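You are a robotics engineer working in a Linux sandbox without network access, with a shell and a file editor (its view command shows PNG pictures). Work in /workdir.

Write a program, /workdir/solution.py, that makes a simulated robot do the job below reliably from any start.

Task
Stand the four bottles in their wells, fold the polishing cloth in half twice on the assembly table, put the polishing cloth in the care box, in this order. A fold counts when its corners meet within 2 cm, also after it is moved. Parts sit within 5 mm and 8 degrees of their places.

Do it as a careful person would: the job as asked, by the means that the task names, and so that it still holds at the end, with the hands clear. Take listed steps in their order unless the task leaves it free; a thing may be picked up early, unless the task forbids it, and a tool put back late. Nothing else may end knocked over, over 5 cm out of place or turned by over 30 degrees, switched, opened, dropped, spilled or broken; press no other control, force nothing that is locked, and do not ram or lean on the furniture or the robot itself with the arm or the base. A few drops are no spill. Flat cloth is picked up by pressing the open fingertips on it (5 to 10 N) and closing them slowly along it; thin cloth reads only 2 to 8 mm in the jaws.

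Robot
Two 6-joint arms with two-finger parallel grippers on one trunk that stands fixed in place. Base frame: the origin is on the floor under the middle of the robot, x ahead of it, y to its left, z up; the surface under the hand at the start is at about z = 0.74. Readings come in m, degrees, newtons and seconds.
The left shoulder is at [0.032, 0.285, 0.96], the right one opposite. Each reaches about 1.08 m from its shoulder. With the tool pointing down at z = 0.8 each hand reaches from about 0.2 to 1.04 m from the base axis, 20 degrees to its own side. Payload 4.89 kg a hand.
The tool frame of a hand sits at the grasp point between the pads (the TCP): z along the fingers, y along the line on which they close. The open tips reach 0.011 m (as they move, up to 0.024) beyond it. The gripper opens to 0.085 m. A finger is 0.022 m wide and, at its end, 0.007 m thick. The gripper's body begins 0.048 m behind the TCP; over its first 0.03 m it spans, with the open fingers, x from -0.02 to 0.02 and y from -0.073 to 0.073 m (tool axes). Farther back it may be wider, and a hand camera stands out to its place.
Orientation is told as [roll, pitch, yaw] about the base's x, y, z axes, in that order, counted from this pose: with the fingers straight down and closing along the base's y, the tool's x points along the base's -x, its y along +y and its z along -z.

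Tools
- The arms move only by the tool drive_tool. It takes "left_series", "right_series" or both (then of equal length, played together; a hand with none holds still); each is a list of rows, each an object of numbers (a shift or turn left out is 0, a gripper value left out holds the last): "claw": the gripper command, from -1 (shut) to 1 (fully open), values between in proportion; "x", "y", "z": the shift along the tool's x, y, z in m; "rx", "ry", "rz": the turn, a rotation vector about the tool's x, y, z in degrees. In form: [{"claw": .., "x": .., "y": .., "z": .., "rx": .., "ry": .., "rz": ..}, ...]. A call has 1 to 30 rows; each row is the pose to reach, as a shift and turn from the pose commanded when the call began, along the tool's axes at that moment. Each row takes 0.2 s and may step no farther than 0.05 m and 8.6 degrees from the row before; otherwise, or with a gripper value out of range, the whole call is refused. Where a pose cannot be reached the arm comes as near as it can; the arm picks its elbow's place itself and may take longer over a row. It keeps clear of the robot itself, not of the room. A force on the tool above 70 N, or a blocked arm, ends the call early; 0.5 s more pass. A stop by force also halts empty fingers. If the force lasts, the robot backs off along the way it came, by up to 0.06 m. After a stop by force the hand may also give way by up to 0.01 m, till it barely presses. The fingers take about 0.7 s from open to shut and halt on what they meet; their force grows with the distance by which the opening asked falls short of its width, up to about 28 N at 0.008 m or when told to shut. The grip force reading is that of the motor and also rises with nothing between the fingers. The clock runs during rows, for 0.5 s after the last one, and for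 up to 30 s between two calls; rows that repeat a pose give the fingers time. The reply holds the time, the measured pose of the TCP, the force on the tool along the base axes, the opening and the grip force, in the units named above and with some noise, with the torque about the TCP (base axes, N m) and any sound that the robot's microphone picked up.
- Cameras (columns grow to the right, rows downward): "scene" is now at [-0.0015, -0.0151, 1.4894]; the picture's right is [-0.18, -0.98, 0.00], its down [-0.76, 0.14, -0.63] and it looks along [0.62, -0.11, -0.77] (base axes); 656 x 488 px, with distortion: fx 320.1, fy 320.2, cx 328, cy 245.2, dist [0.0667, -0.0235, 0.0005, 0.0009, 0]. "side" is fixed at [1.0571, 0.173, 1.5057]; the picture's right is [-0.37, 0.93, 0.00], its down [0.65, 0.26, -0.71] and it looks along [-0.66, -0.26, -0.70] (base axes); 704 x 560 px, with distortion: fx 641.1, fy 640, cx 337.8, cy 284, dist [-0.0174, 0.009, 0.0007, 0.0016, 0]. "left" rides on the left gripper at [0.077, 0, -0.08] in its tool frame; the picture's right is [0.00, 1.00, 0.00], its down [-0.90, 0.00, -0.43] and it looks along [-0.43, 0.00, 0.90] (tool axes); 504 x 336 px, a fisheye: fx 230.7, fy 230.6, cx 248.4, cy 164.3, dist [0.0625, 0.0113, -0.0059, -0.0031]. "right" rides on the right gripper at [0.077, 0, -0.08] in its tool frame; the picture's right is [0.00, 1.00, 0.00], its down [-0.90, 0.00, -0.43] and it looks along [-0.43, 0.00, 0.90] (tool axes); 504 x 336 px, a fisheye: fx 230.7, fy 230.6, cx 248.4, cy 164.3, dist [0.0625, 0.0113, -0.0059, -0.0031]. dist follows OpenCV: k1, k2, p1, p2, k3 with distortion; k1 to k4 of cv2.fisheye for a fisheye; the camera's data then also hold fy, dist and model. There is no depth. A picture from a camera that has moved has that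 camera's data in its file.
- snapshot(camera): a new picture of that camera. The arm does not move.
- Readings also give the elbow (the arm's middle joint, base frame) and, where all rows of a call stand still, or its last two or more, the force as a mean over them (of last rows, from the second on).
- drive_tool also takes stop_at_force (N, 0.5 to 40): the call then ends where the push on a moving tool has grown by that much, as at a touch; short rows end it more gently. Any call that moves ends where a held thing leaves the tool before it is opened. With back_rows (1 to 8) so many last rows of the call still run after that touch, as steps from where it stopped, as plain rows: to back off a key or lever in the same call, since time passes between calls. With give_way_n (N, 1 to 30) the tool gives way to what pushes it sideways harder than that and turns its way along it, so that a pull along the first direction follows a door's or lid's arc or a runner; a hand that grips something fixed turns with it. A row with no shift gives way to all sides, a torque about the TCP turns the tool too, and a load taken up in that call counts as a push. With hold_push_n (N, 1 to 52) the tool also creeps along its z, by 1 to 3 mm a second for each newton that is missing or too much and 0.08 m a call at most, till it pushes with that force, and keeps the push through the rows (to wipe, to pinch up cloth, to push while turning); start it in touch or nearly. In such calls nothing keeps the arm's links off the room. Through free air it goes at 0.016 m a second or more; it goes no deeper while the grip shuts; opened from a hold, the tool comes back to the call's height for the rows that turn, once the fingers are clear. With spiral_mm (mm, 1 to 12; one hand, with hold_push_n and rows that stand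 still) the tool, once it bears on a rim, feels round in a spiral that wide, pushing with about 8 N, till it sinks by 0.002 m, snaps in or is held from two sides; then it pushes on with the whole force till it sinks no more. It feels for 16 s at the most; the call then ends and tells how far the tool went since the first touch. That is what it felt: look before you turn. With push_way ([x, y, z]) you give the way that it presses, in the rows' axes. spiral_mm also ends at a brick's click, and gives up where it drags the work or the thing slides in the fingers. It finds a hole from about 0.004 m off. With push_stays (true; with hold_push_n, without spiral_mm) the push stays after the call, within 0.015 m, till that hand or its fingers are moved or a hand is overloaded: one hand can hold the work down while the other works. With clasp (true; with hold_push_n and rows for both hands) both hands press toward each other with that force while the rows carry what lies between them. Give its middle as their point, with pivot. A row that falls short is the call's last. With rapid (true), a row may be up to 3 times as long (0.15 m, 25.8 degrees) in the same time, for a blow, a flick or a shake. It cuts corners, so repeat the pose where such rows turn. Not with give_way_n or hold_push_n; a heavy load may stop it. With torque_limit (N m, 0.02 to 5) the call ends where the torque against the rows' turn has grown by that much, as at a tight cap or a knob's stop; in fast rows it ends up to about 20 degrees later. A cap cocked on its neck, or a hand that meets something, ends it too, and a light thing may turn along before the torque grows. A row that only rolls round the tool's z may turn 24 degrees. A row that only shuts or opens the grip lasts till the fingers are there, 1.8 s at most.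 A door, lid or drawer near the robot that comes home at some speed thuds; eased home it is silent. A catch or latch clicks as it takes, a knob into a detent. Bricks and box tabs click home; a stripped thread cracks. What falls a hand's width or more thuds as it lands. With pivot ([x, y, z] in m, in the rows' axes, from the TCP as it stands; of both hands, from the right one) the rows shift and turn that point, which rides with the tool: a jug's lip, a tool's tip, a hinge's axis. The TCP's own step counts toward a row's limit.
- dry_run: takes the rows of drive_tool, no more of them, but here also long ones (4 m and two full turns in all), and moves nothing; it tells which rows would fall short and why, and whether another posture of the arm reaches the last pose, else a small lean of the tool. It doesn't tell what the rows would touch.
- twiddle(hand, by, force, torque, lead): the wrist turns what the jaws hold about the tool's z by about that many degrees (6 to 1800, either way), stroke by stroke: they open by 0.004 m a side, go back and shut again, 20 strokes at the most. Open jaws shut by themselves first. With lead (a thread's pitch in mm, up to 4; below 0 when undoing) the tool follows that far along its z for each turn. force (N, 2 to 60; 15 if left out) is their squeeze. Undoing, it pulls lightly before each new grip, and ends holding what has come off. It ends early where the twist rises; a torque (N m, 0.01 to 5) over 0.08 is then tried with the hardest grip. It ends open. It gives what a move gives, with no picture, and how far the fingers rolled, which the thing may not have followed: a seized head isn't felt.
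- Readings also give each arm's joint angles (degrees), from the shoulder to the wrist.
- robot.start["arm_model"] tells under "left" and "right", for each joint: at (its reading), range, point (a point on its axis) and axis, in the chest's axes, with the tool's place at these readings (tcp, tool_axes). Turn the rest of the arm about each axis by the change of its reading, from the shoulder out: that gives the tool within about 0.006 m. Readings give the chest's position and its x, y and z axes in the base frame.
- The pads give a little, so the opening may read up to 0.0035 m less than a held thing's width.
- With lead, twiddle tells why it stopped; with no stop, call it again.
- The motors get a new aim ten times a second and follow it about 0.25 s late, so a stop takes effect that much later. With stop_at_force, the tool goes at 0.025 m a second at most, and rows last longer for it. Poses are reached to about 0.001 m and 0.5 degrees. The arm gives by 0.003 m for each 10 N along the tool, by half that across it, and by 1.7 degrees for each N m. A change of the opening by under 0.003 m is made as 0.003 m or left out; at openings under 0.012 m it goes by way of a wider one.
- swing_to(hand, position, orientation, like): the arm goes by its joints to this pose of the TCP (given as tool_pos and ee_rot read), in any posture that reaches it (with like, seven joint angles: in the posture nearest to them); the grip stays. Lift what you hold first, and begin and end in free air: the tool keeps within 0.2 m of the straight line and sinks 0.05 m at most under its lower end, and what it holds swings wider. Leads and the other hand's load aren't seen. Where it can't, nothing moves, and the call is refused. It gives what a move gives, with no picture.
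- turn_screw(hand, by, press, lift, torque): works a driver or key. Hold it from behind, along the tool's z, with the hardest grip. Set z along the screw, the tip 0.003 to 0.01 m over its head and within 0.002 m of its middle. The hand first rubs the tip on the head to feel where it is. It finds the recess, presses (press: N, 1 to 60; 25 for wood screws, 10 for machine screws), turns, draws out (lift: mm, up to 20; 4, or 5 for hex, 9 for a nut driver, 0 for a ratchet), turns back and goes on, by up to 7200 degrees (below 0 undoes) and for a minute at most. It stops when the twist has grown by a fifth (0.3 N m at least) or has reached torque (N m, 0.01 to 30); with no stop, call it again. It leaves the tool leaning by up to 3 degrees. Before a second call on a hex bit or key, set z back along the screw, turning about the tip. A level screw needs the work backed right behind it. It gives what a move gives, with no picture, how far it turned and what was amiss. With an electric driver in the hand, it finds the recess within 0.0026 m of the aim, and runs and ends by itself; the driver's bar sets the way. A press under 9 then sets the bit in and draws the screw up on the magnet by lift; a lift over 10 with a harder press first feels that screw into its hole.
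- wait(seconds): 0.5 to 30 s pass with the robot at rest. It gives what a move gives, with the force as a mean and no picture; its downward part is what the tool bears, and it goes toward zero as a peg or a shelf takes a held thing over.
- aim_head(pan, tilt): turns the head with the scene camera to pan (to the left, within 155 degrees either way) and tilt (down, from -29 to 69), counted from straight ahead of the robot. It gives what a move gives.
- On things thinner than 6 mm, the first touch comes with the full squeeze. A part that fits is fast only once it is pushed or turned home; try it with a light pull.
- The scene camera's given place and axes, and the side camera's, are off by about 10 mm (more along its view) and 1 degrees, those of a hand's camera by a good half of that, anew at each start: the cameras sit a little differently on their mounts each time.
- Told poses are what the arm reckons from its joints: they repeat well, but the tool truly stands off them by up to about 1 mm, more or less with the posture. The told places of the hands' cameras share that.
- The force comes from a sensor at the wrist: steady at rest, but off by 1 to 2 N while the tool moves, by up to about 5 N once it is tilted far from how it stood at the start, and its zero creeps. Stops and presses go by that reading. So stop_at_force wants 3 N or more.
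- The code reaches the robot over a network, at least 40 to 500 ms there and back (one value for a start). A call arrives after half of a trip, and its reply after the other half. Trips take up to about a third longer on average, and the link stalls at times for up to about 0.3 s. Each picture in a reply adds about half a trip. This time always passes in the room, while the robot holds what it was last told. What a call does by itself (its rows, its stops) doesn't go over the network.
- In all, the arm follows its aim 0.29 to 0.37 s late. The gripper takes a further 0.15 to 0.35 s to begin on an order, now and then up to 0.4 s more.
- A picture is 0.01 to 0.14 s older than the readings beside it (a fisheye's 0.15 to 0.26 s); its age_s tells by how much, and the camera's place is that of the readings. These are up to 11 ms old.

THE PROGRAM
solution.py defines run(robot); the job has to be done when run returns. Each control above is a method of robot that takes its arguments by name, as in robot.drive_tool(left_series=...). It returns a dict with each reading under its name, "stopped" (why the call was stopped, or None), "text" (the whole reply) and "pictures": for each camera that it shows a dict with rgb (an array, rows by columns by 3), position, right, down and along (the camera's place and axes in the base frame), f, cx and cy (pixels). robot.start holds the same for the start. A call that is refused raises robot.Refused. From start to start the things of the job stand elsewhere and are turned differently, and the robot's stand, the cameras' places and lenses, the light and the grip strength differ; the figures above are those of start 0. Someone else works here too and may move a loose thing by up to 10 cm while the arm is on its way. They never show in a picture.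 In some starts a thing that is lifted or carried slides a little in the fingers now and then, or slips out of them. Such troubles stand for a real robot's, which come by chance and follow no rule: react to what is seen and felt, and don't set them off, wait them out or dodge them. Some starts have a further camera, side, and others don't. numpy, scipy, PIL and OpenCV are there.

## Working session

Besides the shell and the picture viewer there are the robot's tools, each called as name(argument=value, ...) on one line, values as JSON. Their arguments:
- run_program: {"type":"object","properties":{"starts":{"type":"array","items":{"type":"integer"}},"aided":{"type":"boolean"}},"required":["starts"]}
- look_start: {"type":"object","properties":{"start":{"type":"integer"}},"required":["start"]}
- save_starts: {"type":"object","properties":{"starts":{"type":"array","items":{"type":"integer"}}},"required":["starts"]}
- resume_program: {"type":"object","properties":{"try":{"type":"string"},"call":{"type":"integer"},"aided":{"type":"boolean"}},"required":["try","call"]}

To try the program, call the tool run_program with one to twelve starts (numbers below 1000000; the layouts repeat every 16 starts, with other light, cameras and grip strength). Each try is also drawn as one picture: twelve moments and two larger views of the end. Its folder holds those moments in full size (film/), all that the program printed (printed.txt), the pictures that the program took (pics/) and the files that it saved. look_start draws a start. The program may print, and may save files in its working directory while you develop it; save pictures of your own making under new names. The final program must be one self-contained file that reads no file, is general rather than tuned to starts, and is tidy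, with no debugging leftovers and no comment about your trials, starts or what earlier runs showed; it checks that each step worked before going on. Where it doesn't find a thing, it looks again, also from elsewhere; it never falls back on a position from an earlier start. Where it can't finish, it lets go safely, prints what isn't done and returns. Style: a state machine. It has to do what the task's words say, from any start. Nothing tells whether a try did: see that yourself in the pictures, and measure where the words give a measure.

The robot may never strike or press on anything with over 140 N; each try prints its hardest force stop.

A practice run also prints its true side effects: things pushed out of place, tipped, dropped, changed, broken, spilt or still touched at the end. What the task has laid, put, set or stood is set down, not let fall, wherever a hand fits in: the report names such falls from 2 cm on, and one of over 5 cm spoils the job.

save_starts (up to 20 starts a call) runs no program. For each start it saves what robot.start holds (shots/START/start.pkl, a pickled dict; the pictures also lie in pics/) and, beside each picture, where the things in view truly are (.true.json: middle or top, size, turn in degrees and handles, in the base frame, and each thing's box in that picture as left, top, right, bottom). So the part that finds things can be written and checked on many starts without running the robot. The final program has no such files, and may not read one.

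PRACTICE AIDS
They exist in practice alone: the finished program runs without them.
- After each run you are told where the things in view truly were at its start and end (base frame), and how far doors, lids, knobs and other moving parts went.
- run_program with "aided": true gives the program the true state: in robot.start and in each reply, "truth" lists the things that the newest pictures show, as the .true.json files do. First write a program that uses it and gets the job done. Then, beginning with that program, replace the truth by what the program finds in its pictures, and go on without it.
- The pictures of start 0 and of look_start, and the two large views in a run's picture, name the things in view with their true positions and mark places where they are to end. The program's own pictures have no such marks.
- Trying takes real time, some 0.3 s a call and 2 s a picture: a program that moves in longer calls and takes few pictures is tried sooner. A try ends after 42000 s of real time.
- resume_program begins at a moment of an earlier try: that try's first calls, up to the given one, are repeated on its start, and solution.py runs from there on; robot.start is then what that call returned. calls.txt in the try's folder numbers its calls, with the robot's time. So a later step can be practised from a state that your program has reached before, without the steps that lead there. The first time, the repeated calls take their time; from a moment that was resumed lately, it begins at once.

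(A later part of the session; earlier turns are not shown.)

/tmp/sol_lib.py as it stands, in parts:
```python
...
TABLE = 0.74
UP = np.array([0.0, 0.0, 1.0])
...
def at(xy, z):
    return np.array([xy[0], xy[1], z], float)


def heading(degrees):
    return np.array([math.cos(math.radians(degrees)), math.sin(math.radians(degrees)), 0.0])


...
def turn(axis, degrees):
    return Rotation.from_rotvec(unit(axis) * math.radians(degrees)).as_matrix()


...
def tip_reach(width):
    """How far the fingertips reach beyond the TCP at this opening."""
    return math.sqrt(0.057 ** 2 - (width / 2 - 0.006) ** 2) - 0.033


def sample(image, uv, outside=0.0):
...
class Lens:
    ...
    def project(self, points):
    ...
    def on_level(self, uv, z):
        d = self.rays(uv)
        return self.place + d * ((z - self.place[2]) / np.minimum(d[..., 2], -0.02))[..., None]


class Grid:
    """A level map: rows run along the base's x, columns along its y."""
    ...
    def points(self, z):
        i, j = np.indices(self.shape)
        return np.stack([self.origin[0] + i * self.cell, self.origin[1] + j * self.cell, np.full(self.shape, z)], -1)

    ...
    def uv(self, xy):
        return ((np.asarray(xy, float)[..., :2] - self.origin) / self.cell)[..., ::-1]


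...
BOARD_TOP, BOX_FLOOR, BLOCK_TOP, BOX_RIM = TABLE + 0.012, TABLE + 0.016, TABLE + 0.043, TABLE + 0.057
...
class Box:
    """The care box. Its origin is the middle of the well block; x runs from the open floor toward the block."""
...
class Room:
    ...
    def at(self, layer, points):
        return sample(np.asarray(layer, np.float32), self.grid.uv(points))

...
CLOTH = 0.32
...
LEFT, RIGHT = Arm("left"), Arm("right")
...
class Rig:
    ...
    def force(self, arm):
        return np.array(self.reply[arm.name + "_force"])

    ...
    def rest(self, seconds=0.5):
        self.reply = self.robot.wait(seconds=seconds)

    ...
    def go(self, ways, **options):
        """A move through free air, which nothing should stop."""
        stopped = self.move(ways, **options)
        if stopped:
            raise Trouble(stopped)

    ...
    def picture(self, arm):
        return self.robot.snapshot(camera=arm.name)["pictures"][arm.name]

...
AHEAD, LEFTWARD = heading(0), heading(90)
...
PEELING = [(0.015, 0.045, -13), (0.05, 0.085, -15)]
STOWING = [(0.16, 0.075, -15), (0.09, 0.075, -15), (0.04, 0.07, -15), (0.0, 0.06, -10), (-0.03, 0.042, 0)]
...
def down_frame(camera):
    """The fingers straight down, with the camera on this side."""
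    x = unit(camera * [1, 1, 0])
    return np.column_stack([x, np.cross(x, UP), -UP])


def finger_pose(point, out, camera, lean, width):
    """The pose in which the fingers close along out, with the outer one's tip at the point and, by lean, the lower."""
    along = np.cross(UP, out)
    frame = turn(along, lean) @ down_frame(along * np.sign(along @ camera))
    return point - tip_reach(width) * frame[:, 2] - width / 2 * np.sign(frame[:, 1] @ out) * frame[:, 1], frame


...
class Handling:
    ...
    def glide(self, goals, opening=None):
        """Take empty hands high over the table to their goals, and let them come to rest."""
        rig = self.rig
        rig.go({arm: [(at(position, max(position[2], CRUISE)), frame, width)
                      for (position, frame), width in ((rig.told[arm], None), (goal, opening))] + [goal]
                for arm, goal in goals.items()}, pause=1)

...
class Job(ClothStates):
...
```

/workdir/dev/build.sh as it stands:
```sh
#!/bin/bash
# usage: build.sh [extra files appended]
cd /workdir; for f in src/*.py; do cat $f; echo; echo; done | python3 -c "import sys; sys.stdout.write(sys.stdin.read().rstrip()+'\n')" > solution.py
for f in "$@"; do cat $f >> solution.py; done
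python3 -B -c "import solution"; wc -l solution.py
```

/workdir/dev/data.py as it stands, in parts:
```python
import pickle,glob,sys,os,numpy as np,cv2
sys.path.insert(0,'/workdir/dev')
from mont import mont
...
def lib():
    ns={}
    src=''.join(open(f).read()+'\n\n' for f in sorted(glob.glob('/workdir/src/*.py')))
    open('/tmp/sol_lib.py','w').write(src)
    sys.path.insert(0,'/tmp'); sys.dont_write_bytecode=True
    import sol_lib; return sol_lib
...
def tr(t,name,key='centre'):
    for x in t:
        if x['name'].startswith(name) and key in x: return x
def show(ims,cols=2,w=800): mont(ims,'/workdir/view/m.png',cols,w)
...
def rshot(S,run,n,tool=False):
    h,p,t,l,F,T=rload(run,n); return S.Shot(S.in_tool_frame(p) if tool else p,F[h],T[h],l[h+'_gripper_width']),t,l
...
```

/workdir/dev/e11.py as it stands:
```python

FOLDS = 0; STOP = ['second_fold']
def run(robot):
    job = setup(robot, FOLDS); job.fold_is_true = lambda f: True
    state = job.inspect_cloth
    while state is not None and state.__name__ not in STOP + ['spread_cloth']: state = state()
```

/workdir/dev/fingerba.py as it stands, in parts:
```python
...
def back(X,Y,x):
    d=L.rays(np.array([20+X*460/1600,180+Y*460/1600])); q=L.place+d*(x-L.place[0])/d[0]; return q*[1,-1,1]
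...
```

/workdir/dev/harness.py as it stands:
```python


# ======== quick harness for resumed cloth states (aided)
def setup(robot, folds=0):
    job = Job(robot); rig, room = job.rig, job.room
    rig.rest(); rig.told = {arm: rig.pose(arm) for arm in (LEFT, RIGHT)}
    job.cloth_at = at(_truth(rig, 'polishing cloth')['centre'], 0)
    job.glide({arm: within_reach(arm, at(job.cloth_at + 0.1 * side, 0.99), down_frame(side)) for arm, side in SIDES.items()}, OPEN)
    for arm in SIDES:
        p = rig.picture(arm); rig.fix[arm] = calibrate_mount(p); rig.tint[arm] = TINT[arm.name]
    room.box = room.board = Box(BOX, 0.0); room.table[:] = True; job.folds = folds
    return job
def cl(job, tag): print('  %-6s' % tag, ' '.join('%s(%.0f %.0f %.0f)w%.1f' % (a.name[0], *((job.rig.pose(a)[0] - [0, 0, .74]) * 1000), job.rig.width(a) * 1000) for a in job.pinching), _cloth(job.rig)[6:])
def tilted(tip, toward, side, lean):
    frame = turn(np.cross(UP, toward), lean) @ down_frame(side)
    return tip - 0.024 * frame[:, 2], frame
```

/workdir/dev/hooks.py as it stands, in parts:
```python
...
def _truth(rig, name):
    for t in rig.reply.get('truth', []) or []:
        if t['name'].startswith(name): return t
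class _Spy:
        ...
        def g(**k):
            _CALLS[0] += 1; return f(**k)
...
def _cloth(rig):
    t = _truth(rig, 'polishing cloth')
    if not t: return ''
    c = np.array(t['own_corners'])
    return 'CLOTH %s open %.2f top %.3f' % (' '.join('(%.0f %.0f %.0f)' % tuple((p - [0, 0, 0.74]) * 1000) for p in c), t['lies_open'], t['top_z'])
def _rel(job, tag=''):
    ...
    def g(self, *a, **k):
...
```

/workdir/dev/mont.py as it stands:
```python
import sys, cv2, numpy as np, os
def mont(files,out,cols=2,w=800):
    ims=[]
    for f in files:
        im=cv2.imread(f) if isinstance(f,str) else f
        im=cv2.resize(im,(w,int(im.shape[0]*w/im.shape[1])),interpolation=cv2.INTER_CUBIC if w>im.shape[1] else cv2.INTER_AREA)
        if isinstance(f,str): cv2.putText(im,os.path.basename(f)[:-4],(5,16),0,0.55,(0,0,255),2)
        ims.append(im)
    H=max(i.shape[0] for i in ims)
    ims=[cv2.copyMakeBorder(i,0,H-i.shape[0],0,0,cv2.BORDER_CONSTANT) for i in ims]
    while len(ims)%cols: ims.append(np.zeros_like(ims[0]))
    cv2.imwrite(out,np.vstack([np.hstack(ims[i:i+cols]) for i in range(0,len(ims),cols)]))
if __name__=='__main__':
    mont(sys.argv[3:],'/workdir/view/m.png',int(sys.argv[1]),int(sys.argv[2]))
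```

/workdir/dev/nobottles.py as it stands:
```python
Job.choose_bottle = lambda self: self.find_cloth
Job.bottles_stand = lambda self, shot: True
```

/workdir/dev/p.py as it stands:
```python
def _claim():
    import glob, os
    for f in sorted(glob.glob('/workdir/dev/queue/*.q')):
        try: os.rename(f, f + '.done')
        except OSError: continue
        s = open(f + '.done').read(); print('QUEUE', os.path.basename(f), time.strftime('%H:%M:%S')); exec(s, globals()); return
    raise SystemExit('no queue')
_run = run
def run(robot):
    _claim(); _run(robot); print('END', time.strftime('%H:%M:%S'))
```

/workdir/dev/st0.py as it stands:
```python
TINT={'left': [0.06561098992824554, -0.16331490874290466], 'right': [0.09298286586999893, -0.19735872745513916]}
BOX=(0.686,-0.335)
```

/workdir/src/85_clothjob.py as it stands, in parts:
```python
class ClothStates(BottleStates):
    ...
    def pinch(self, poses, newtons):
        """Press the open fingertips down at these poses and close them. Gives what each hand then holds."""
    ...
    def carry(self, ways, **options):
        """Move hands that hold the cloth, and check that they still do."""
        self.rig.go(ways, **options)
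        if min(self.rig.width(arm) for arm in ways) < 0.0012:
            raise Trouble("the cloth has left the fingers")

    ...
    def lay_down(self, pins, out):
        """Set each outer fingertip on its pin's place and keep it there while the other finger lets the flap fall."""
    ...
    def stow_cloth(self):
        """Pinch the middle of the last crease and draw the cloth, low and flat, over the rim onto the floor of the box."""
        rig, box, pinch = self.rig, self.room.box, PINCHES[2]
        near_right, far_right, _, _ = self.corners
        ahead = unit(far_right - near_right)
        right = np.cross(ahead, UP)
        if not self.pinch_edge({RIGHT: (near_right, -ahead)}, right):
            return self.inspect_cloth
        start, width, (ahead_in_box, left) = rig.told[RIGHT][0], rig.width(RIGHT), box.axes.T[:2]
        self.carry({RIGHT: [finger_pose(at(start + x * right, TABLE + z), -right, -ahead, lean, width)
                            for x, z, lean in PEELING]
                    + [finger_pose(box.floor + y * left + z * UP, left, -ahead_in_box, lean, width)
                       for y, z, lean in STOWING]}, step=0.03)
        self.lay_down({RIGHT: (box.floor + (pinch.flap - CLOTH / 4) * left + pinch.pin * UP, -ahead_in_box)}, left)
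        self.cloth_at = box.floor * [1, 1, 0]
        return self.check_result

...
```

```bash
cd /workdir && cat > dev/vc.py <<'E'
import sys; sys.path.insert(0,'/workdir/dev')
from data import *
S=lib(); ims=[]
for a in sys.argv[2:]:
    run,n=a.split(':'); run=glob.glob(f'/workdir/runs/{run}*')[0].split('/')[-1]
    sh,t,l=rshot(S,run,int(n)); c=tr(t,'polishing cloth'); C=np.array(c['own_corners'])
    z=C[:,2].mean(); g=S.Grid((np.array(c['centre'])+C.mean(0))/2,0.135,0.0005)
    im=S.sample(sh.rgb,sh.lens.project(g.points(z))); im=np.clip(im*1.5,0,255).astype(np.uint8)[...,::-1].copy()
    for i,p in enumerate(C):
        q=sh.lens.on_level(sh.lens.project(p),z); u=tuple(int(round(v)) for v in g.uv(q)); cv2.circle(im,u,2,(0,0,255),-1)
    im=im[::-1,::-1].copy(); cv2.putText(im,a,(10,30),0,0.8,(0,255,255),2); ims.append(im)
show(ims,int(sys.argv[1]),541)
E
python3 -B dev/vc.py 3 039:13 039:14 039:17 040:13 040:14 040:17
```

```text
(no output)
```

View /workdir/view/m.png

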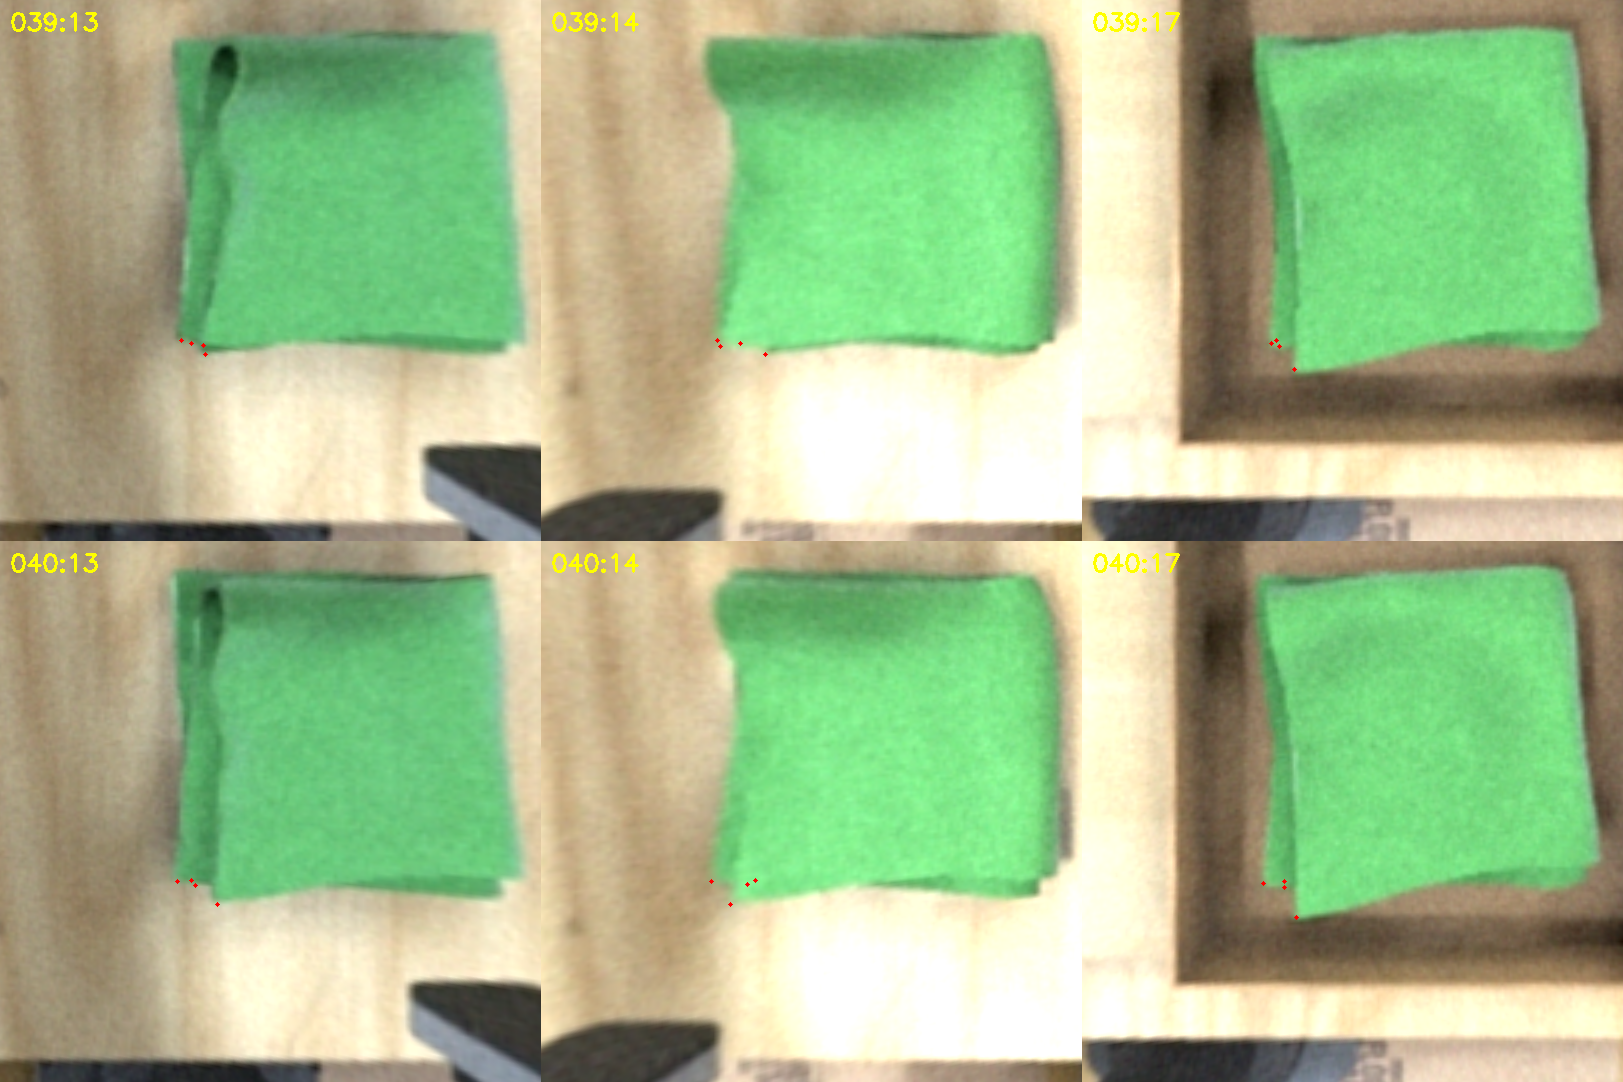

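```bash
cd /workdir && tail -n 6 runs/040_start0/calls.txt | cut -c1-150; grep -n "" runs/040_start0/calls.txt | sed -n 122,132p | cut -c1-120; cat > dev/e12.py <<'E'
def corners(rig): return np.array(_truth(rig, 'polishing cloth')['own_corners'])
def run(robot):
    job = Job(robot); rig = job.rig; job.folds = 2; box = Box(BOX, 0.0)
    rig.rest(); rig.told = {arm: rig.pose(arm) for arm in (LEFT, RIGHT)}; _rel(job, 'before')
    c = corners(rig); top = c[np.argmax(c[:, 2])]
    frame = down_frame(heading(P['cam']))
    def pose(p, z): return at(p, BOX_FLOOR + z + 0.024), frame
    spot = top + [P['back'][0], -P['back'][1], 0]
    rig.go({RIGHT: [(*pose(spot, 0.09), 0.0), pose(spot, 0.04)]}, pause=2); f0 = rig.force(RIGHT)
    rig.go({RIGHT: [pose(spot, P['z'])]}, step=0.008, pause=2); print((rig.force(RIGHT) - f0).round(1), end=''); _rel(job, 'pressed')
    for gx, gy, step in P['path']:
        goal = at([spot[0] if gx is None else BOX[0] - 0.268 + gx + P['back'][0], BOX[1] + 0.112 - gy - P['back'][1]], 0)
        rig.go({RIGHT: [pose(goal, P['z'])]}, step=step, pause=2); print((rig.force(RIGHT) - f0).round(1), end=''); _rel(job, 'slid %s %s' % (gx, gy))
    rig.go({RIGHT: [pose(goal, 0.1)]}, pause=2); _rel(job, 'up'); rig.picture(RIGHT)
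E
dev/build.sh dev/hooks.py dev/nobottles.py dev/harness.py dev/st0.py dev/e12.py dev/p.py
echo "P=dict(cam=180, back=(0.035,0.022), z=0.016, path=[(None,0.02,0.012),(None,0.01,0.005),(None,0.002,0.005),(None,-0.004,0.005)])" > dev/queue/g1a.q
echo "P=dict(cam=180, back=(0.035,0.022), z=0.0125, path=[(None,0.02,0.012),(None,0.01,0.005),(None,0.002,0.005),(None,-0.004,0.005)])" > dev/queue/g1b.q
```

```text
139 237.0 s drive_tool
140 238.3 s drive_tool
141 241.3 s drive_tool
142 242.7 s drive_tool
143 244.9 s drive_tool
144 245.1 s snapshot
122:122 202.0 s drive_tool
123:123 202.2 s snapshot
124:124 204.4 s drive_tool
125:125 205.8 s drive_tool
126:126 209.3 s drive_tool
127:127 210.6 s drive_tool
128:128 214.6 s drive_tool
129:129 214.8 s snapshot
130:130 215.1 s snapshot
131:131 218.9 s drive_tool
132:132 222.4 s drive_tool
2116 solution.py
```

resume_program(try="040_start0", call=142, aided=true)

```text
start 0: the program ran to its end; ended at 257 s after 9 calls; force stops 0; side effects: none; picture: runs/041_start0/film.png
truly, at the start (base frame, m): sealer bottle middle [0.554, -0.173, 0.806], turned 78.0 degrees; cleaner bottle middle [0.687, -0.127, 0.814], turned -17.0 degrees; polish bottle middle [0.613, -0.171, 0.799], turned -77.0 degrees; filler bottle middle [0.471, -0.179, 0.793], turned 16.0 degrees; polishing cloth middle [0.538, 0.115, 0.765], its own corners [[0.608, 0.18, 0.744], [0.549, 0.093, 0.742], [0.456, 0.205, 0.744], [0.628, 0.05, 0.751]], 20% lying open; assembly table top [0.76, -0.14, 0.74], turned -90.0 degrees; care box top [0.534, -0.335, 0.756], turned -90.0 degrees; care box middle [0.57, -0.335, 0.774], turned -90.0 degrees; care kit board middle [0.57, -0.28, 0.746], turned -90.0 degrees
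truly, at the end (base frame, m): sealer bottle middle [0.687, -0.253, 0.81], turned 118.0 degrees; cleaner bottle middle [0.687, -0.312, 0.818], turned -6.0 degrees; polish bottle middle [0.687, -0.37, 0.803], turned -87.0 degrees; filler bottle middle [0.687, -0.421, 0.797], turned 26.0 degrees; polishing cloth middle [0.523, -0.301, 0.769], its own corners [[0.445, -0.225, 0.783], [0.457, -0.225, 0.758], [0.456, -0.225, 0.764], [0.465, -0.225, 0.788]], 26% lying open; assembly table top [0.76, -0.14, 0.74], turned -90.0 degrees; care box top [0.534, -0.334, 0.756], turned -90.0 degrees; care kit board middle [0.57, -0.28, 0.746], turned -90.0 degrees; care box middle [0.57, -0.335, 0.774], turned -90.0 degrees; blue tile middle [0.475, -0.23, 0.444], turned -92.0 degrees; yellow tile middle [0.475, -0.31, 0.444], turned -178.0 degrees
QUEUE g1a.q 15:08:46
  == before c0-c1 [-11. -10.  19.] c3-c1 [ 4.  7. 15.] c2-c1 [-1. -1.  6.] max 23 CLOTH (442 -275 38) (453 -265 19) (452 -266 25) (457 -258 34) open 0.27 top 0.794
[-0.2  0.2  1.1]  == pressed c0-c1 [-11. -10.  16.] c3-c1 [ 3.  6. 15.] c2-c1 [-1. -1.  6.] max 21 CLOTH (442 -275 35) (453 -265 19) (452 -266 25) (456 -259 34) open 0.27 top 0.794
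[ 0.  -0.8  0.9]  == slid None 0.02 c0-c1 [-12.  -9.  16.] c3-c1 [ 5.  6. 14.] c2-c1 [-1. -2.  6.] max 23 CLOTH (444 -241 35) (456 -232 19) (455 -234 25) (461 -226 33) open 0.27 top 0.791
[ 0.1 -1.3  1.1]  == slid None 0.01 c3-c1 [ 5.  0. 18.] c0-c1 [-12.  -7.  16.] c2-c1 [-2. -1.  5.] max 18 CLOTH (445 -232 35) (457 -225 19) (455 -226 24) (462 -225 37) open 0.27 top 0.791
[-0.3 -1.   1.2]  == slid None 0.002 c3-c1 [ 7.  0. 23.] c0-c1 [-12.  -1.  16.] c2-c1 [-1.  0.  5.] max 19 CLOTH (445 -226 35) (457 -225 19) (456 -225 24) (464 -225 42) open 0.26 top 0.789
[ 0.4 -1.5  0.5]  == slid None -0.004 c3-c1 [ 7.  0. 24.] c0-c1 [-12.  -1.  18.] c2-c1 [-1. -1.  6.] max 19 CLOTH (445 -225 36) (457 -224 18) (456 -225 24) (464 -224 42) open 0.25 top 0.790
  == up c3-c1 [ 8.  0. 30.] c0-c1 [-12.   0.  25.] c2-c1 [-1.  0.  6.] max 20 CLOTH (445 -225 43) (457 -225 18) (456 -225 24) (465 -225 48) open 0.26 top 0.791
END 15:10:46
```

resume_program(try="040_start0", call=142, aided=true)

```text
start 0: the program ran to its end; ended at 257 s after 9 calls; force stops 0; side effects: none; picture: runs/042_start0/film.png
truly, at the start (base frame, m): sealer bottle middle [0.554, -0.173, 0.806], turned 78.0 degrees; cleaner bottle middle [0.687, -0.127, 0.814], turned -17.0 degrees; polish bottle middle [0.613, -0.171, 0.799], turned -77.0 degrees; filler bottle middle [0.471, -0.179, 0.793], turned 16.0 degrees; polishing cloth middle [0.538, 0.115, 0.765], its own corners [[0.608, 0.18, 0.744], [0.549, 0.093, 0.742], [0.456, 0.205, 0.744], [0.628, 0.05, 0.751]], 20% lying open; assembly table top [0.76, -0.14, 0.74], turned -90.0 degrees; care box top [0.534, -0.335, 0.756], turned -90.0 degrees; care box middle [0.57, -0.335, 0.774], turned -90.0 degrees; care kit board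 middle [0.57, -0.28, 0.746], turned -90.0 degrees
truly, at the end (base frame, m): sealer bottle middle [0.687, -0.252, 0.81], turned 117.0 degrees; cleaner bottle middle [0.686, -0.311, 0.818], turned -7.0 degrees; polish bottle middle [0.687, -0.37, 0.803], turned -87.0 degrees; filler bottle middle [0.685, -0.42, 0.797], turned 26.0 degrees; polishing cloth middle [0.525, -0.297, 0.769], its own corners [[0.445, -0.224, 0.785], [0.454, -0.222, 0.758], [0.453, -0.223, 0.764], [0.462, -0.222, 0.788]], 26% lying open; assembly table top [0.76, -0.14, 0.74], turned -90.0 degrees; care box top [0.534, -0.333, 0.756], turned -90.0 degrees; care kit board middle [0.57, -0.28, 0.746], turned -90.0 degrees; care box middle [0.57, -0.333, 0.774], turned -90.0 degrees; blue tile middle [0.475, -0.23, 0.444], turned -92.0 degrees; yellow tile middle [0.475, -0.31, 0.444], turned -178.0 degrees
QUEUE g1b.q 15:11:49
  == before c0-c1 [-11. -10.  19.] c3-c1 [ 4.  7. 15.] c2-c1 [-1. -1.  6.] max 23 CLOTH (442 -275 38) (453 -265 19) (452 -266 25) (457 -258 34) open 0.27 top 0.794
[-0.6  0.   3.1]  == pressed c3-c1 [ 3.  6. 16.] c0-c1 [-11. -11.  16.] c2-c1 [-1. -2.  6.] max 22 CLOTH (442 -276 35) (453 -265 19) (452 -267 25) (456 -259 35) open 0.27 top 0.793
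[ 0.3 -2.1  2.9]  == slid None 0.02 c0-c1 [-11. -11.  17.] c3-c1 [ 4.  5. 15.] c2-c1 [-1. -2.  6.] max 22 CLOTH (443 -244 36) (454 -233 19) (453 -235 25) (458 -228 34) open 0.26 top 0.793
[ 0.  -2.3  3.1]  == slid None 0.01 c3-c1 [ 4.  0. 17.] c0-c1 [-11. -10.  16.] c2-c1 [-1. -2.  6.] max 18 CLOTH (443 -235 35) (454 -225 19) (453 -227 25) (458 -225 36) open 0.26 top 0.792
[-0.1 -3.2  2.9]  == slid None 0.002 c3-c1 [ 6. -1. 24.] c0-c1 [-10.  -3.  18.] c2-c1 [-1. -1.  6.] max 16 CLOTH (444 -227 36) (454 -224 18) (453 -225 24) (460 -225 42) open 0.26 top 0.791
[ 0.5 -3.1  2.8]  == slid None -0.004 c3-c1 [ 5.  0. 24.] c0-c1 [-11.  -1.  19.] c2-c1 [-2.  0.  6.] max 16 CLOTH (444 -223 37) (455 -222 18) (453 -222 24) (460 -222 42) open 0.25 top 0.790
  == up c3-c1 [ 8.  0. 30.] c0-c1 [-9. -2. 27.] c2-c1 [-1. -1.  6.] max 17 CLOTH (445 -224 45) (454 -222 18) (453 -223 24) (462 -222 48) open 0.26 top 0.792
END 15:14:14
```

```bash
cd /workdir && cat > dev/e13.py <<'E'
def corners(rig): return np.array(_truth(rig, 'polishing cloth')['own_corners'])
def nudge(job, out, side, floor, depths, w=0.02, inset=0.025, lean=0, z=0.002):
    rig = job.rig; c = corners(rig)
    edge = out * ((c @ out).max() + 0.0025) + side * ((c @ side).mean() - inset)
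    frame = turn(np.cross(UP, out), lean) @ down_frame(out)
    def pose(d, h): return at(edge - d * out, floor + h) - tip_reach(w) * frame[:, 2] + 0.011 * frame[:, 0], frame
    job.glide({RIGHT: pose(-0.006, 0.07)}, w)
    rig.go({RIGHT: [pose(-0.006, z + 0.01), pose(-0.006, z)]}, step=0.02)
    for d in depths:
        rig.go({RIGHT: [pose(d, z)]}, step=0.004); _rel(job, 'nudge %s' % d)
    rig.go({RIGHT: [pose(d - 0.008, z), pose(d - 0.008, 0.07)]}, pause=2); _rel(job, 'up'); rig.picture(RIGHT)
def drag(job, back, z, gaps):
    rig = job.rig; c = corners(rig); top = c[np.argmax(c[:, 2])]; frame = down_frame(-AHEAD)
    def pose(p, z): return at(p, BOX_FLOOR + z + 0.024), frame
    spot = top + [back[0], -back[1], 0]
    job.glide({RIGHT: pose(spot, 0.06)}, 0.0)
    rig.go({RIGHT: [pose(spot, 0.035)]}); rig.go({RIGHT: [pose(spot, z)]}, step=0.008)
    for gy in gaps:
        goal = at([spot[0], BOX[1] + 0.112 - gy - back[1]], 0)
        rig.go({RIGHT: [pose(goal, z)]}, step=0.008); _rel(job, 'slid %s' % gy)
    rig.go({RIGHT: [pose(goal, 0.1)]}, pause=2); _rel(job, 'up'); rig.picture(RIGHT)
def run(robot):
    job = Job(robot); rig = job.rig; job.folds = 2
    rig.rest(); rig.told = {arm: rig.pose(arm) for arm in (LEFT, RIGHT)}; _rel(job, 'before')
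    PROG(job)
E
dev/build.sh dev/hooks.py dev/nobottles.py dev/harness.py dev/st0.py dev/e13.py dev/p.py
echo "PROG=lambda j:(drag(j,(0.045,0.022),0.0145,[0.004]), )and nudge(j,-AHEAD,LEFTWARD,BOX_FLOOR,[0.008,0.016],w=0.0,inset=0.04,lean=-12)" > /dev/null
echo "PROG=lambda j:(nudge(j,LEFTWARD,-AHEAD,TABLE,[0.006,0.012,0.018,0.024]), nudge(j,-AHEAD,LEFTWARD,TABLE,[0.006,0.012,0.018]))" > dev/queue/g2a.q; cp dev/queue/g2a.q dev/queue/g2b.q; grep -n "" runs/039_start0/calls.txt | sed -n 124,130p
```

```text
2127 solution.py
124:124 200.4 s drive_tool
125:125 201.9 s drive_tool
126:126 205.1 s drive_tool
127:127 206.4 s drive_tool
128:128 210.5 s drive_tool
129:129 210.7 s snapshot
130:130 210.9 s snapshot
```

resume_program(try="039_start0", call=127, aided=true)

```text
start 0: the program ran to its end; ended at 234 s after 16 calls; force stops 0; side effects: none; picture: runs/043_start0/film.png
truly, at the start (base frame, m): sealer bottle middle [0.554, -0.173, 0.806], turned 78.0 degrees; cleaner bottle middle [0.687, -0.127, 0.814], turned -17.0 degrees; polish bottle middle [0.613, -0.171, 0.799], turned -77.0 degrees; filler bottle middle [0.471, -0.179, 0.793], turned 16.0 degrees; polishing cloth middle [0.538, 0.115, 0.765], its own corners [[0.608, 0.18, 0.744], [0.549, 0.093, 0.742], [0.456, 0.205, 0.744], [0.628, 0.05, 0.751]], 20% lying open; assembly table top [0.76, -0.14, 0.74], turned -90.0 degrees; care box top [0.534, -0.335, 0.756], turned -90.0 degrees; care box middle [0.57, -0.335, 0.774], turned -90.0 degrees; care kit board middle [0.57, -0.28, 0.746], turned -90.0 degrees
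truly, at the end (base frame, m): sealer bottle middle [0.687, -0.253, 0.81], turned 118.0 degrees; cleaner bottle middle [0.687, -0.312, 0.818], turned -6.0 degrees; polish bottle middle [0.687, -0.371, 0.803], turned -87.0 degrees; filler bottle middle [0.687, -0.421, 0.797], turned 26.0 degrees; polishing cloth middle [0.534, 0.172, 0.752], its own corners [[0.457, 0.242, 0.763], [0.455, 0.234, 0.743], [0.457, 0.243, 0.748], [0.462, 0.25, 0.755]], 27% lying open; assembly table top [0.76, -0.14, 0.74], turned -90.0 degrees; blue tile middle [0.475, 0.23, 0.444], turned -177.0 degrees; blue tile middle [0.475, 0.15, 0.444], turned -93.0 degrees
QUEUE g2a.q 15:25:27
  == before c0-c1 [ 9.  8. 19.] c3-c1 [10. 16. 11.] c2-c1 [7. 9. 5.] max 19 CLOTH (458 253 22) (449 245 3) (456 254 8) (459 261 14) open 0.27 top 0.784
  == nudge 0.006 c0-c1 [ 9.  7. 19.] c3-c1 [10. 11. 11.] c2-c1 [7. 8. 5.] max 15 CLOTH (458 252 22) (449 245 3) (456 253 8) (459 256 14) open 0.27 top 0.784
  == nudge 0.012 c0-c1 [ 9.  7. 19.] c3-c1 [11.  7. 11.] c2-c1 [7. 6. 5.] max 13 CLOTH (457 250 22) (448 243 3) (455 249 8) (459 250 14) open 0.27 top 0.784
  == nudge 0.018 c0-c1 [ 9.  5. 19.] c3-c1 [11.  4. 11.] c2-c1 [7. 3. 5.] max 12 CLOTH (457 244 22) (448 239 3) (455 242 8) (459 243 14) open 0.26 top 0.784
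  == nudge 0.024 c0-c1 [ 9.  5. 18.] c3-c1 [12.  4. 11.] c2-c1 [8. 4. 5.] max 13 CLOTH (456 238 21) (447 233 3) (455 237 8) (459 237 14) open 0.27 top 0.785
  == up c0-c1 [ 8.  7. 19.] c3-c1 [12. 13. 12.] c2-c1 [7. 7. 5.] max 18 CLOTH (454 241 22) (446 234 3) (453 241 8) (458 247 15) open 0.27 top 0.784
  == nudge 0.006 c0-c1 [ 1.  8. 20.] c3-c1 [ 6. 14. 13.] c2-c1 [1. 9. 6.] max 15 CLOTH (454 241 22) (453 233 2) (454 242 8) (459 247 15) open 0.27 top 0.784
  == nudge 0.012 c0-c1 [ 0.  8. 20.] c3-c1 [ 3. 15. 12.] c2-c1 [0. 9. 5.] max 15 CLOTH (458 241 22) (458 233 2) (458 242 7) (461 248 14) open 0.26 top 0.784
  == nudge 0.018 c0-c1 [ 0.  8. 20.] c3-c1 [ 2. 16. 13.] c2-c1 [ 0. 10.  5.] max 16 CLOTH (464 241 22) (464 233 2) (464 243 7) (466 249 15) open 0.26 top 0.784
  == up c0-c1 [ 2.  8. 20.] c3-c1 [ 7. 16. 12.] c2-c1 [2. 9. 5.] max 17 CLOTH (457 242 23) (455 234 3) (457 243 8) (462 250 15) open 0.27 top 0.784
END 15:27:51
```

resume_program(try="040_start0", call=127, aided=true)

```text
start 0: the program ran to its end; ended at 238 s after 16 calls; force stops 0; side effects: none; picture: runs/044_start0/film.png
truly, at the start (base frame, m): sealer bottle middle [0.554, -0.173, 0.806], turned 78.0 degrees; cleaner bottle middle [0.687, -0.127, 0.814], turned -17.0 degrees; polish bottle middle [0.613, -0.171, 0.799], turned -77.0 degrees; filler bottle middle [0.471, -0.179, 0.793], turned 16.0 degrees; polishing cloth middle [0.538, 0.115, 0.765], its own corners [[0.608, 0.18, 0.744], [0.549, 0.093, 0.742], [0.456, 0.205, 0.744], [0.628, 0.05, 0.751]], 20% lying open; assembly table top [0.76, -0.14, 0.74], turned -90.0 degrees; care box top [0.534, -0.335, 0.756], turned -90.0 degrees; care box middle [0.57, -0.335, 0.774], turned -90.0 degrees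; care kit board middle [0.57, -0.28, 0.746], turned -90.0 degrees
truly, at the end (base frame, m): sealer bottle middle [0.687, -0.253, 0.81], turned 118.0 degrees; cleaner bottle middle [0.687, -0.312, 0.818], turned -6.0 degrees; polish bottle middle [0.687, -0.371, 0.803], turned -87.0 degrees; filler bottle middle [0.687, -0.421, 0.797], turned 26.0 degrees; polishing cloth middle [0.532, 0.173, 0.752], its own corners [[0.45, 0.236, 0.759], [0.457, 0.241, 0.743], [0.456, 0.243, 0.748], [0.46, 0.251, 0.757]], 28% lying open; assembly table top [0.76, -0.14, 0.74], turned -90.0 degrees; blue tile middle [0.475, 0.23, 0.444], turned -177.0 degrees; blue tile middle [0.475, 0.15, 0.444], turned -93.0 degrees
QUEUE g2b.q 15:35:48
  == before c0-c1 [-6. -4. 23.] c3-c1 [ 3. 12. 14.] c2-c1 [-1.  0.  6.] max 18 CLOTH (450 246 26) (456 250 3) (455 250 9) (459 262 17) open 0.28 top 0.778
  == nudge 0.006 c0-c1 [-6. -4. 22.] c3-c1 [ 3.  7. 13.] c2-c1 [-1.  0.  6.] max 14 CLOTH (450 246 25) (456 250 3) (455 250 9) (459 257 16) open 0.27 top 0.778
  == nudge 0.012 c0-c1 [-6. -4. 22.] c3-c1 [ 4.  4. 13.] c2-c1 [-1.  0.  5.] max 13 CLOTH (450 244 25) (456 248 3) (455 248 8) (460 252 16) open 0.27 top 0.778
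  == nudge 0.018 c0-c1 [-7. -4. 23.] c3-c1 [ 4.  2. 14.] c2-c1 [-1. -1.  5.] max 13 CLOTH (449 240 26) (456 244 3) (455 243 8) (460 246 17) open 0.27 top 0.778
  == nudge 0.024 c0-c1 [-8. -4. 22.] c3-c1 [ 4.  2. 13.] c2-c1 [-1. -1.  5.] max 13 CLOTH (447 234 25) (455 238 3) (454 237 8) (459 240 16) open 0.27 top 0.778
  == up c0-c1 [-8. -5. 22.] c3-c1 [ 4.  7. 16.] c2-c1 [-2.  1.  5.] max 17 CLOTH (447 236 25) (455 241 3) (453 242 8) (459 248 19) open 0.28 top 0.778
  == nudge 0.006 c0-c1 [-2. -5. 21.] c3-c1 [ 4.  7. 16.] c2-c1 [-2.  1.  5.] max 13 CLOTH (453 236 24) (455 241 3) (453 242 8) (459 248 19) open 0.27 top 0.778
  == nudge 0.012 c0-c1 [ 1. -4. 21.] c3-c1 [ 2.  9. 16.] c2-c1 [0. 1. 5.] max 13 CLOTH (460 236 24) (459 240 3) (459 241 8) (461 249 19) open 0.27 top 0.778
  == nudge 0.018 c0-c1 [ 2. -4. 22.] c3-c1 [ 2.  9. 17.] c2-c1 [0. 2. 6.] max 13 CLOTH (467 236 25) (465 240 3) (465 242 9) (467 249 20) open 0.27 top 0.779
  == up c0-c1 [-7. -5. 16.] c3-c1 [ 3. 10. 14.] c2-c1 [-1.  2.  5.] max 18 CLOTH (450 236 19) (457 241 3) (456 243 8) (460 251 17) open 0.28 top 0.777
END 15:38:13
```

```bash
cd /workdir && python3 - <<'E'
p='src/85_clothjob.py'; s=open(p).read()
s=s.replace("""        self.carry({RIGHT: [finger_pose(at(start + x * right, TABLE + z), -right, -ahead, lean, width)
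                            for x, z, lean in PEELING]
                    + [finger_pose(box.floor + y * left + z * UP, left, -ahead_in_box, lean, width)
                       for y, z, lean in STOWING]}, step=0.03)
        self.lay_down({RIGHT: (box.floor + (pinch.flap - CLOTH / 4) * left + pinch.pin * UP, -ahead_in_box)}, left)
""","""        middle = box.floor + (pinch.inset - CLOTH / 4) * ahead_in_box
        self.carry({RIGHT: [finger_pose(at(start + x * right, TABLE + z), -right, -ahead, lean, width)
                            for x, z, lean in PEELING]
                    + [finger_pose(middle + y * left + z * UP, left, -ahead_in_box, lean, width)
                       for y, z, lean in STOWING]}, step=0.03)
        self.lay_down({RIGHT: (middle + (pinch.flap - CLOTH / 4) * left + pinch.pin * UP, -ahead_in_box)}, left)
""")
open(p,'w').write(s)
E
dev/build.sh dev/hooks.py dev/nobottles.py dev/harness.py dev/st0.py dev/e11.py dev/p.py
B="FOLDS=2; STOP=['finish']; Job.check_box=lambda self:(self.glide({LEFT: PARK[LEFT]}), self.stow_cloth)[1]; Job.check_box.__name__='check_box'"
HI="PEELING=[(0.015,0.045,-13),(0.04,0.085,-15),(0.06,0.11,-15)]; STOWING=[(0.16,0.115,-15),(0.09,0.115,-15),(0.04,0.11,-15),(0.0,0.09,-10),(-0.025,0.055,0)]"
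echo "$B; $HI" > dev/queue/h1a.q; echo "$B; $HI" > dev/queue/h1b.q;  echo "$B; $HI; PINCHES[2].inset=0.094" > dev/queue/h1c.q; echo "$B; $HI; PINCHES[2].inset=0.094" > dev/queue/h1d.q
```

```text
2109 solution.py
```

resume_program(try="039_start0", call=127, aided=true)

```text
start 0: the program ran to its end; ended at 243 s after 19 calls; force stops 0; side effects: none; picture: runs/045_start0/film.png
truly, at the start (base frame, m): sealer bottle middle [0.554, -0.173, 0.806], turned 78.0 degrees; cleaner bottle middle [0.687, -0.127, 0.814], turned -17.0 degrees; polish bottle middle [0.613, -0.171, 0.799], turned -77.0 degrees; filler bottle middle [0.471, -0.179, 0.793], turned 16.0 degrees; polishing cloth middle [0.538, 0.115, 0.765], its own corners [[0.608, 0.18, 0.744], [0.549, 0.093, 0.742], [0.456, 0.205, 0.744], [0.628, 0.05, 0.751]], 20% lying open; assembly table top [0.76, -0.14, 0.74], turned -90.0 degrees; care box top [0.534, -0.335, 0.756], turned -90.0 degrees; care box middle [0.57, -0.335, 0.774], turned -90.0 degrees; care kit board middle [0.57, -0.28, 0.746], turned -90.0 degrees
truly, at the end (base frame, m): sealer bottle middle [0.687, -0.253, 0.81], turned 118.0 degrees; cleaner bottle middle [0.687, -0.312, 0.818], turned -6.0 degrees; polish bottle middle [0.687, -0.371, 0.803], turned -87.0 degrees; filler bottle middle [0.687, -0.421, 0.797], turned 26.0 degrees; polishing cloth middle [0.528, -0.34, 0.769], its own corners [[0.435, -0.294, 0.777], [0.443, -0.27, 0.759], [0.448, -0.269, 0.765], [0.449, -0.272, 0.772]], 26% lying open; assembly table top [0.76, -0.14, 0.74], turned -90.0 degrees; care box top [0.534, -0.335, 0.756], turned -90.0 degrees; care box middle [0.57, -0.335, 0.774], turned -90.0 degrees; care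 kit board middle [0.57, -0.28, 0.746], turned -90.0 degrees; purple t-shirt middle [0.737, -0.708, 0.784], its own corners (two of the hem, then the upper outer ends) [[0.745, -0.802, 0.743], [0.719, -0.698, 0.742], [0.866, -0.789, 0.752], [0.678, -0.777, 0.741]], the middle of its top edge [0.769, -0.598, 0.745], 12% lying open
QUEUE h1a.q 15:49:36
[   27 real, t 211.5, call 4, pic 2] inspect_cloth 
    seen ('(452 99) (614 103) (613 263) (453 261)', array([162., 160., 159., 162.])) area 0.0254 errors [] stowed False CLOTH (458 253 22) (449 245 3) (456 254 8) (459 261 14) open 0.27 top 0.784
[   47 real, t 219.7, call 8, pic 4] stow_cloth 
      play {} r(533 112 39)F(0.5 0.4 -0.2)w54.3 
      play {} r(533 112 27)F(-1.6 -0.6 6.8)w54.7 
      play {} r(535 112 32)F(-0.1 -1.4 16.3)w13.7 
    pinch call 13 pic 5 r(535 112 32)F(-0.1 -1.4 16.3)w13.7 CLOTH (459 239 23) (450 233 3) (456 241 8) (459 248 15) open 0.25 top 0.784
    carry call 14 pic 5 r(532 -367 95)F(0.0 0.4 -0.6)w9.7 CLOTH (435 -295 37) (443 -271 19) (448 -270 25) (449 -273 32) open 0.21 top 0.840
    carry call 15 pic 5 r(531 -371 65)F(-0.3 0.2 0.5)w9.1 CLOTH (435 -295 36) (443 -270 19) (448 -270 25) (449 -273 32) open 0.22 top 0.811
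  ==  c0-c1 [ -8. -24.  18.] c3-c1 [ 6. -2. 13.] c2-c1 [5. 1. 6.] max 28 CLOTH (435 -294 37) (443 -270 19) (448 -269 25) (449 -272 32) open 0.26 top 0.797
[  262 real, t 240.0, call 17, pic 5] check_result 
    seen None area 0.0254 errors [] stowed False CLOTH (435 -294 37) (443 -270 19) (448 -269 25) (449 -272 32) open 0.26 top 0.797
END 15:54:02
```

resume_program(try="040_start0", call=127, aided=true)

```text
start 0: the program ran to its end; ended at 247 s after 19 calls; force stops 0; side effects: none; picture: runs/046_start0/film.png
truly, at the start (base frame, m): sealer bottle middle [0.554, -0.173, 0.806], turned 78.0 degrees; cleaner bottle middle [0.687, -0.127, 0.814], turned -17.0 degrees; polish bottle middle [0.613, -0.171, 0.799], turned -77.0 degrees; filler bottle middle [0.471, -0.179, 0.793], turned 16.0 degrees; polishing cloth middle [0.538, 0.115, 0.765], its own corners [[0.608, 0.18, 0.744], [0.549, 0.093, 0.742], [0.456, 0.205, 0.744], [0.628, 0.05, 0.751]], 20% lying open; assembly table top [0.76, -0.14, 0.74], turned -90.0 degrees; care box top [0.534, -0.335, 0.756], turned -90.0 degrees; care box middle [0.57, -0.335, 0.774], turned -90.0 degrees; care kit board middle [0.57, -0.28, 0.746], turned -90.0 degrees
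truly, at the end (base frame, m): sealer bottle middle [0.687, -0.253, 0.81], turned 118.0 degrees; cleaner bottle middle [0.687, -0.312, 0.818], turned -6.0 degrees; polish bottle middle [0.687, -0.371, 0.803], turned -87.0 degrees; filler bottle middle [0.687, -0.421, 0.797], turned 26.0 degrees; polishing cloth middle [0.528, -0.342, 0.769], its own corners [[0.431, -0.301, 0.777], [0.447, -0.271, 0.759], [0.447, -0.277, 0.765], [0.45, -0.269, 0.773]], 27% lying open; assembly table top [0.76, -0.14, 0.74], turned -90.0 degrees; care box top [0.534, -0.335, 0.756], turned -90.0 degrees; care box middle [0.57, -0.335, 0.774], turned -90.0 degrees; care kit board middle [0.57, -0.28, 0.746], turned -90.0 degrees; purple t-shirt middle [0.737, -0.708, 0.784], its own corners (two of the hem, then the upper outer ends) [[0.745, -0.802, 0.743], [0.719, -0.698, 0.742], [0.866, -0.789, 0.752], [0.678, -0.777, 0.741]], the middle of its top edge [0.769, -0.598, 0.745], 12% lying open
QUEUE h1b.q 15:55:12
[   40 real, t 215.6, call 4, pic 2] inspect_cloth 
    seen ('(449 102) (613 105) (617 262) (458 261)', array([164., 157., 159., 159.])) area 0.0263 errors [] stowed False CLOTH (450 246 26) (456 250 3) (455 250 9) (459 262 17) open 0.28 top 0.778
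[   63 real, t 223.9, call 8, pic 4] stow_cloth 
      play {} r(530 112 39)F(0.0 0.5 -0.4)w54.3 
      play {} r(530 112 26)F(-1.9 -0.9 7.5)w54.7 
      play {} r(530 114 32)F(-0.2 4.3 13.6)w12.7 
    pinch call 13 pic 5 r(530 114 32)F(-0.2 4.3 13.6)w12.7 CLOTH (451 230 27) (457 235 3) (455 235 9) (459 246 17) open 0.24 top 0.780
    carry call 14 pic 5 r(531 -366 96)F(0.0 0.6 -0.6)w9.7 CLOTH (432 -301 37) (447 -272 19) (447 -278 25) (450 -270 34) open 0.21 top 0.839
    carry call 15 pic 5 r(531 -371 66)F(0.1 0.0 0.3)w9.7 CLOTH (431 -301 37) (447 -272 19) (447 -278 25) (450 -270 33) open 0.22 top 0.813
  ==  c0-c1 [-16. -30.  18.] c3-c1 [ 3.  2. 14.] c2-c1 [ 0. -6.  6.] max 37 CLOTH (431 -301 37) (447 -271 19) (447 -277 25) (450 -269 33) open 0.27 top 0.794
[  325 real, t 244.3, call 17, pic 5] check_result 
    seen None area 0.0263 errors [] stowed False CLOTH (431 -301 37) (447 -271 19) (447 -277 25) (450 -269 33) open 0.27 top 0.794
END 16:00:35
```

resume_program(try="039_start0", call=127, aided=true)

```text
start 0: the program ran to its end; ended at 243 s after 19 calls; force stops 0; side effects: none; picture: runs/047_start0/film.png
truly, at the start (base frame, m): sealer bottle middle [0.554, -0.173, 0.806], turned 78.0 degrees; cleaner bottle middle [0.687, -0.127, 0.814], turned -17.0 degrees; polish bottle middle [0.613, -0.171, 0.799], turned -77.0 degrees; filler bottle middle [0.471, -0.179, 0.793], turned 16.0 degrees; polishing cloth middle [0.538, 0.115, 0.765], its own corners [[0.608, 0.18, 0.744], [0.549, 0.093, 0.742], [0.456, 0.205, 0.744], [0.628, 0.05, 0.751]], 20% lying open; assembly table top [0.76, -0.14, 0.74], turned -90.0 degrees; care box top [0.534, -0.335, 0.756], turned -90.0 degrees; care box middle [0.57, -0.335, 0.774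], turned -90.0 degrees; care kit board middle [0.57, -0.28, 0.746], turned -90.0 degrees
truly, at the end (base frame, m): sealer bottle middle [0.687, -0.253, 0.81], turned 118.0 degrees; cleaner bottle middle [0.687, -0.312, 0.818], turned -6.0 degrees; polish bottle middle [0.687, -0.371, 0.803], turned -87.0 degrees; filler bottle middle [0.687, -0.421, 0.797], turned 26.0 degrees; polishing cloth middle [0.533, -0.34, 0.769], its own corners [[0.444, -0.285, 0.776], [0.448, -0.277, 0.759], [0.452, -0.273, 0.764], [0.457, -0.266, 0.771]], 26% lying open; assembly table top [0.76, -0.14, 0.74], turned -90.0 degrees; care box top [0.534, -0.335, 0.756], turned -90.0 degrees; care box middle [0.57, -0.335, 0.774], turned -90.0 degrees; care kit board middle [0.57, -0.28, 0.746], turned -90.0 degrees; purple t-shirt middle [0.737, -0.708, 0.784], its own corners (two of the hem, then the upper outer ends) [[0.745, -0.802, 0.743], [0.719, -0.698, 0.742], [0.866, -0.789, 0.752], [0.678, -0.777, 0.741]], the middle of its top edge [0.769, -0.598, 0.745], 12% lying open
QUEUE h1c.q 16:01:42
[   39 real, t 211.5, call 4, pic 2] inspect_cloth 
    seen ('(452 99) (614 103) (613 263) (453 261)', array([161., 160., 160., 163.])) area 0.0254 errors [] stowed False CLOTH (458 253 22) (449 245 3) (456 254 8) (459 261 14) open 0.27 top 0.784
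[   59 real, t 219.7, call 8, pic 4] stow_cloth 
      play {} r(549 112 39)F(0.4 0.7 -0.1)w54.3 
      play {} r(549 112 26)F(-1.8 -0.9 7.2)w54.7 
      play {} r(549 114 31)F(-1.8 3.5 14.6)w12.7 
    pinch call 13 pic 5 r(549 114 31)F(-1.8 3.5 14.6)w12.7 CLOTH (460 240 24) (450 233 3) (457 241 8) (460 248 15) open 0.25 top 0.788
    carry call 14 pic 5 r(548 -367 95)F(0.4 0.5 -0.7)w9.1 CLOTH (444 -286 36) (448 -279 19) (452 -274 24) (457 -267 31) open 0.21 top 0.839
    carry call 15 pic 5 r(548 -372 65)F(-0.1 0.0 0.5)w9.1 CLOTH (444 -285 36) (448 -277 19) (452 -273 24) (457 -266 31) open 0.22 top 0.812
  ==  c0-c1 [-4. -8. 17.] c3-c1 [ 9. 11. 12.] c2-c1 [4. 4. 5.] max 23 CLOTH (444 -285 36) (448 -277 19) (452 -273 24) (457 -266 31) open 0.26 top 0.794
[  300 real, t 240.3, call 17, pic 5] check_result 
    seen ('(467 -434) (616 -406) (606 -240) (440 -284)', array([152., 166., 171., 152.])) area 0.0254 errors [] stowed True CLOTH (444 -285 36) (448 -277 19) (452 -273 24) (457 -266 31) open 0.26 top 0.794
END 16:06:39
```

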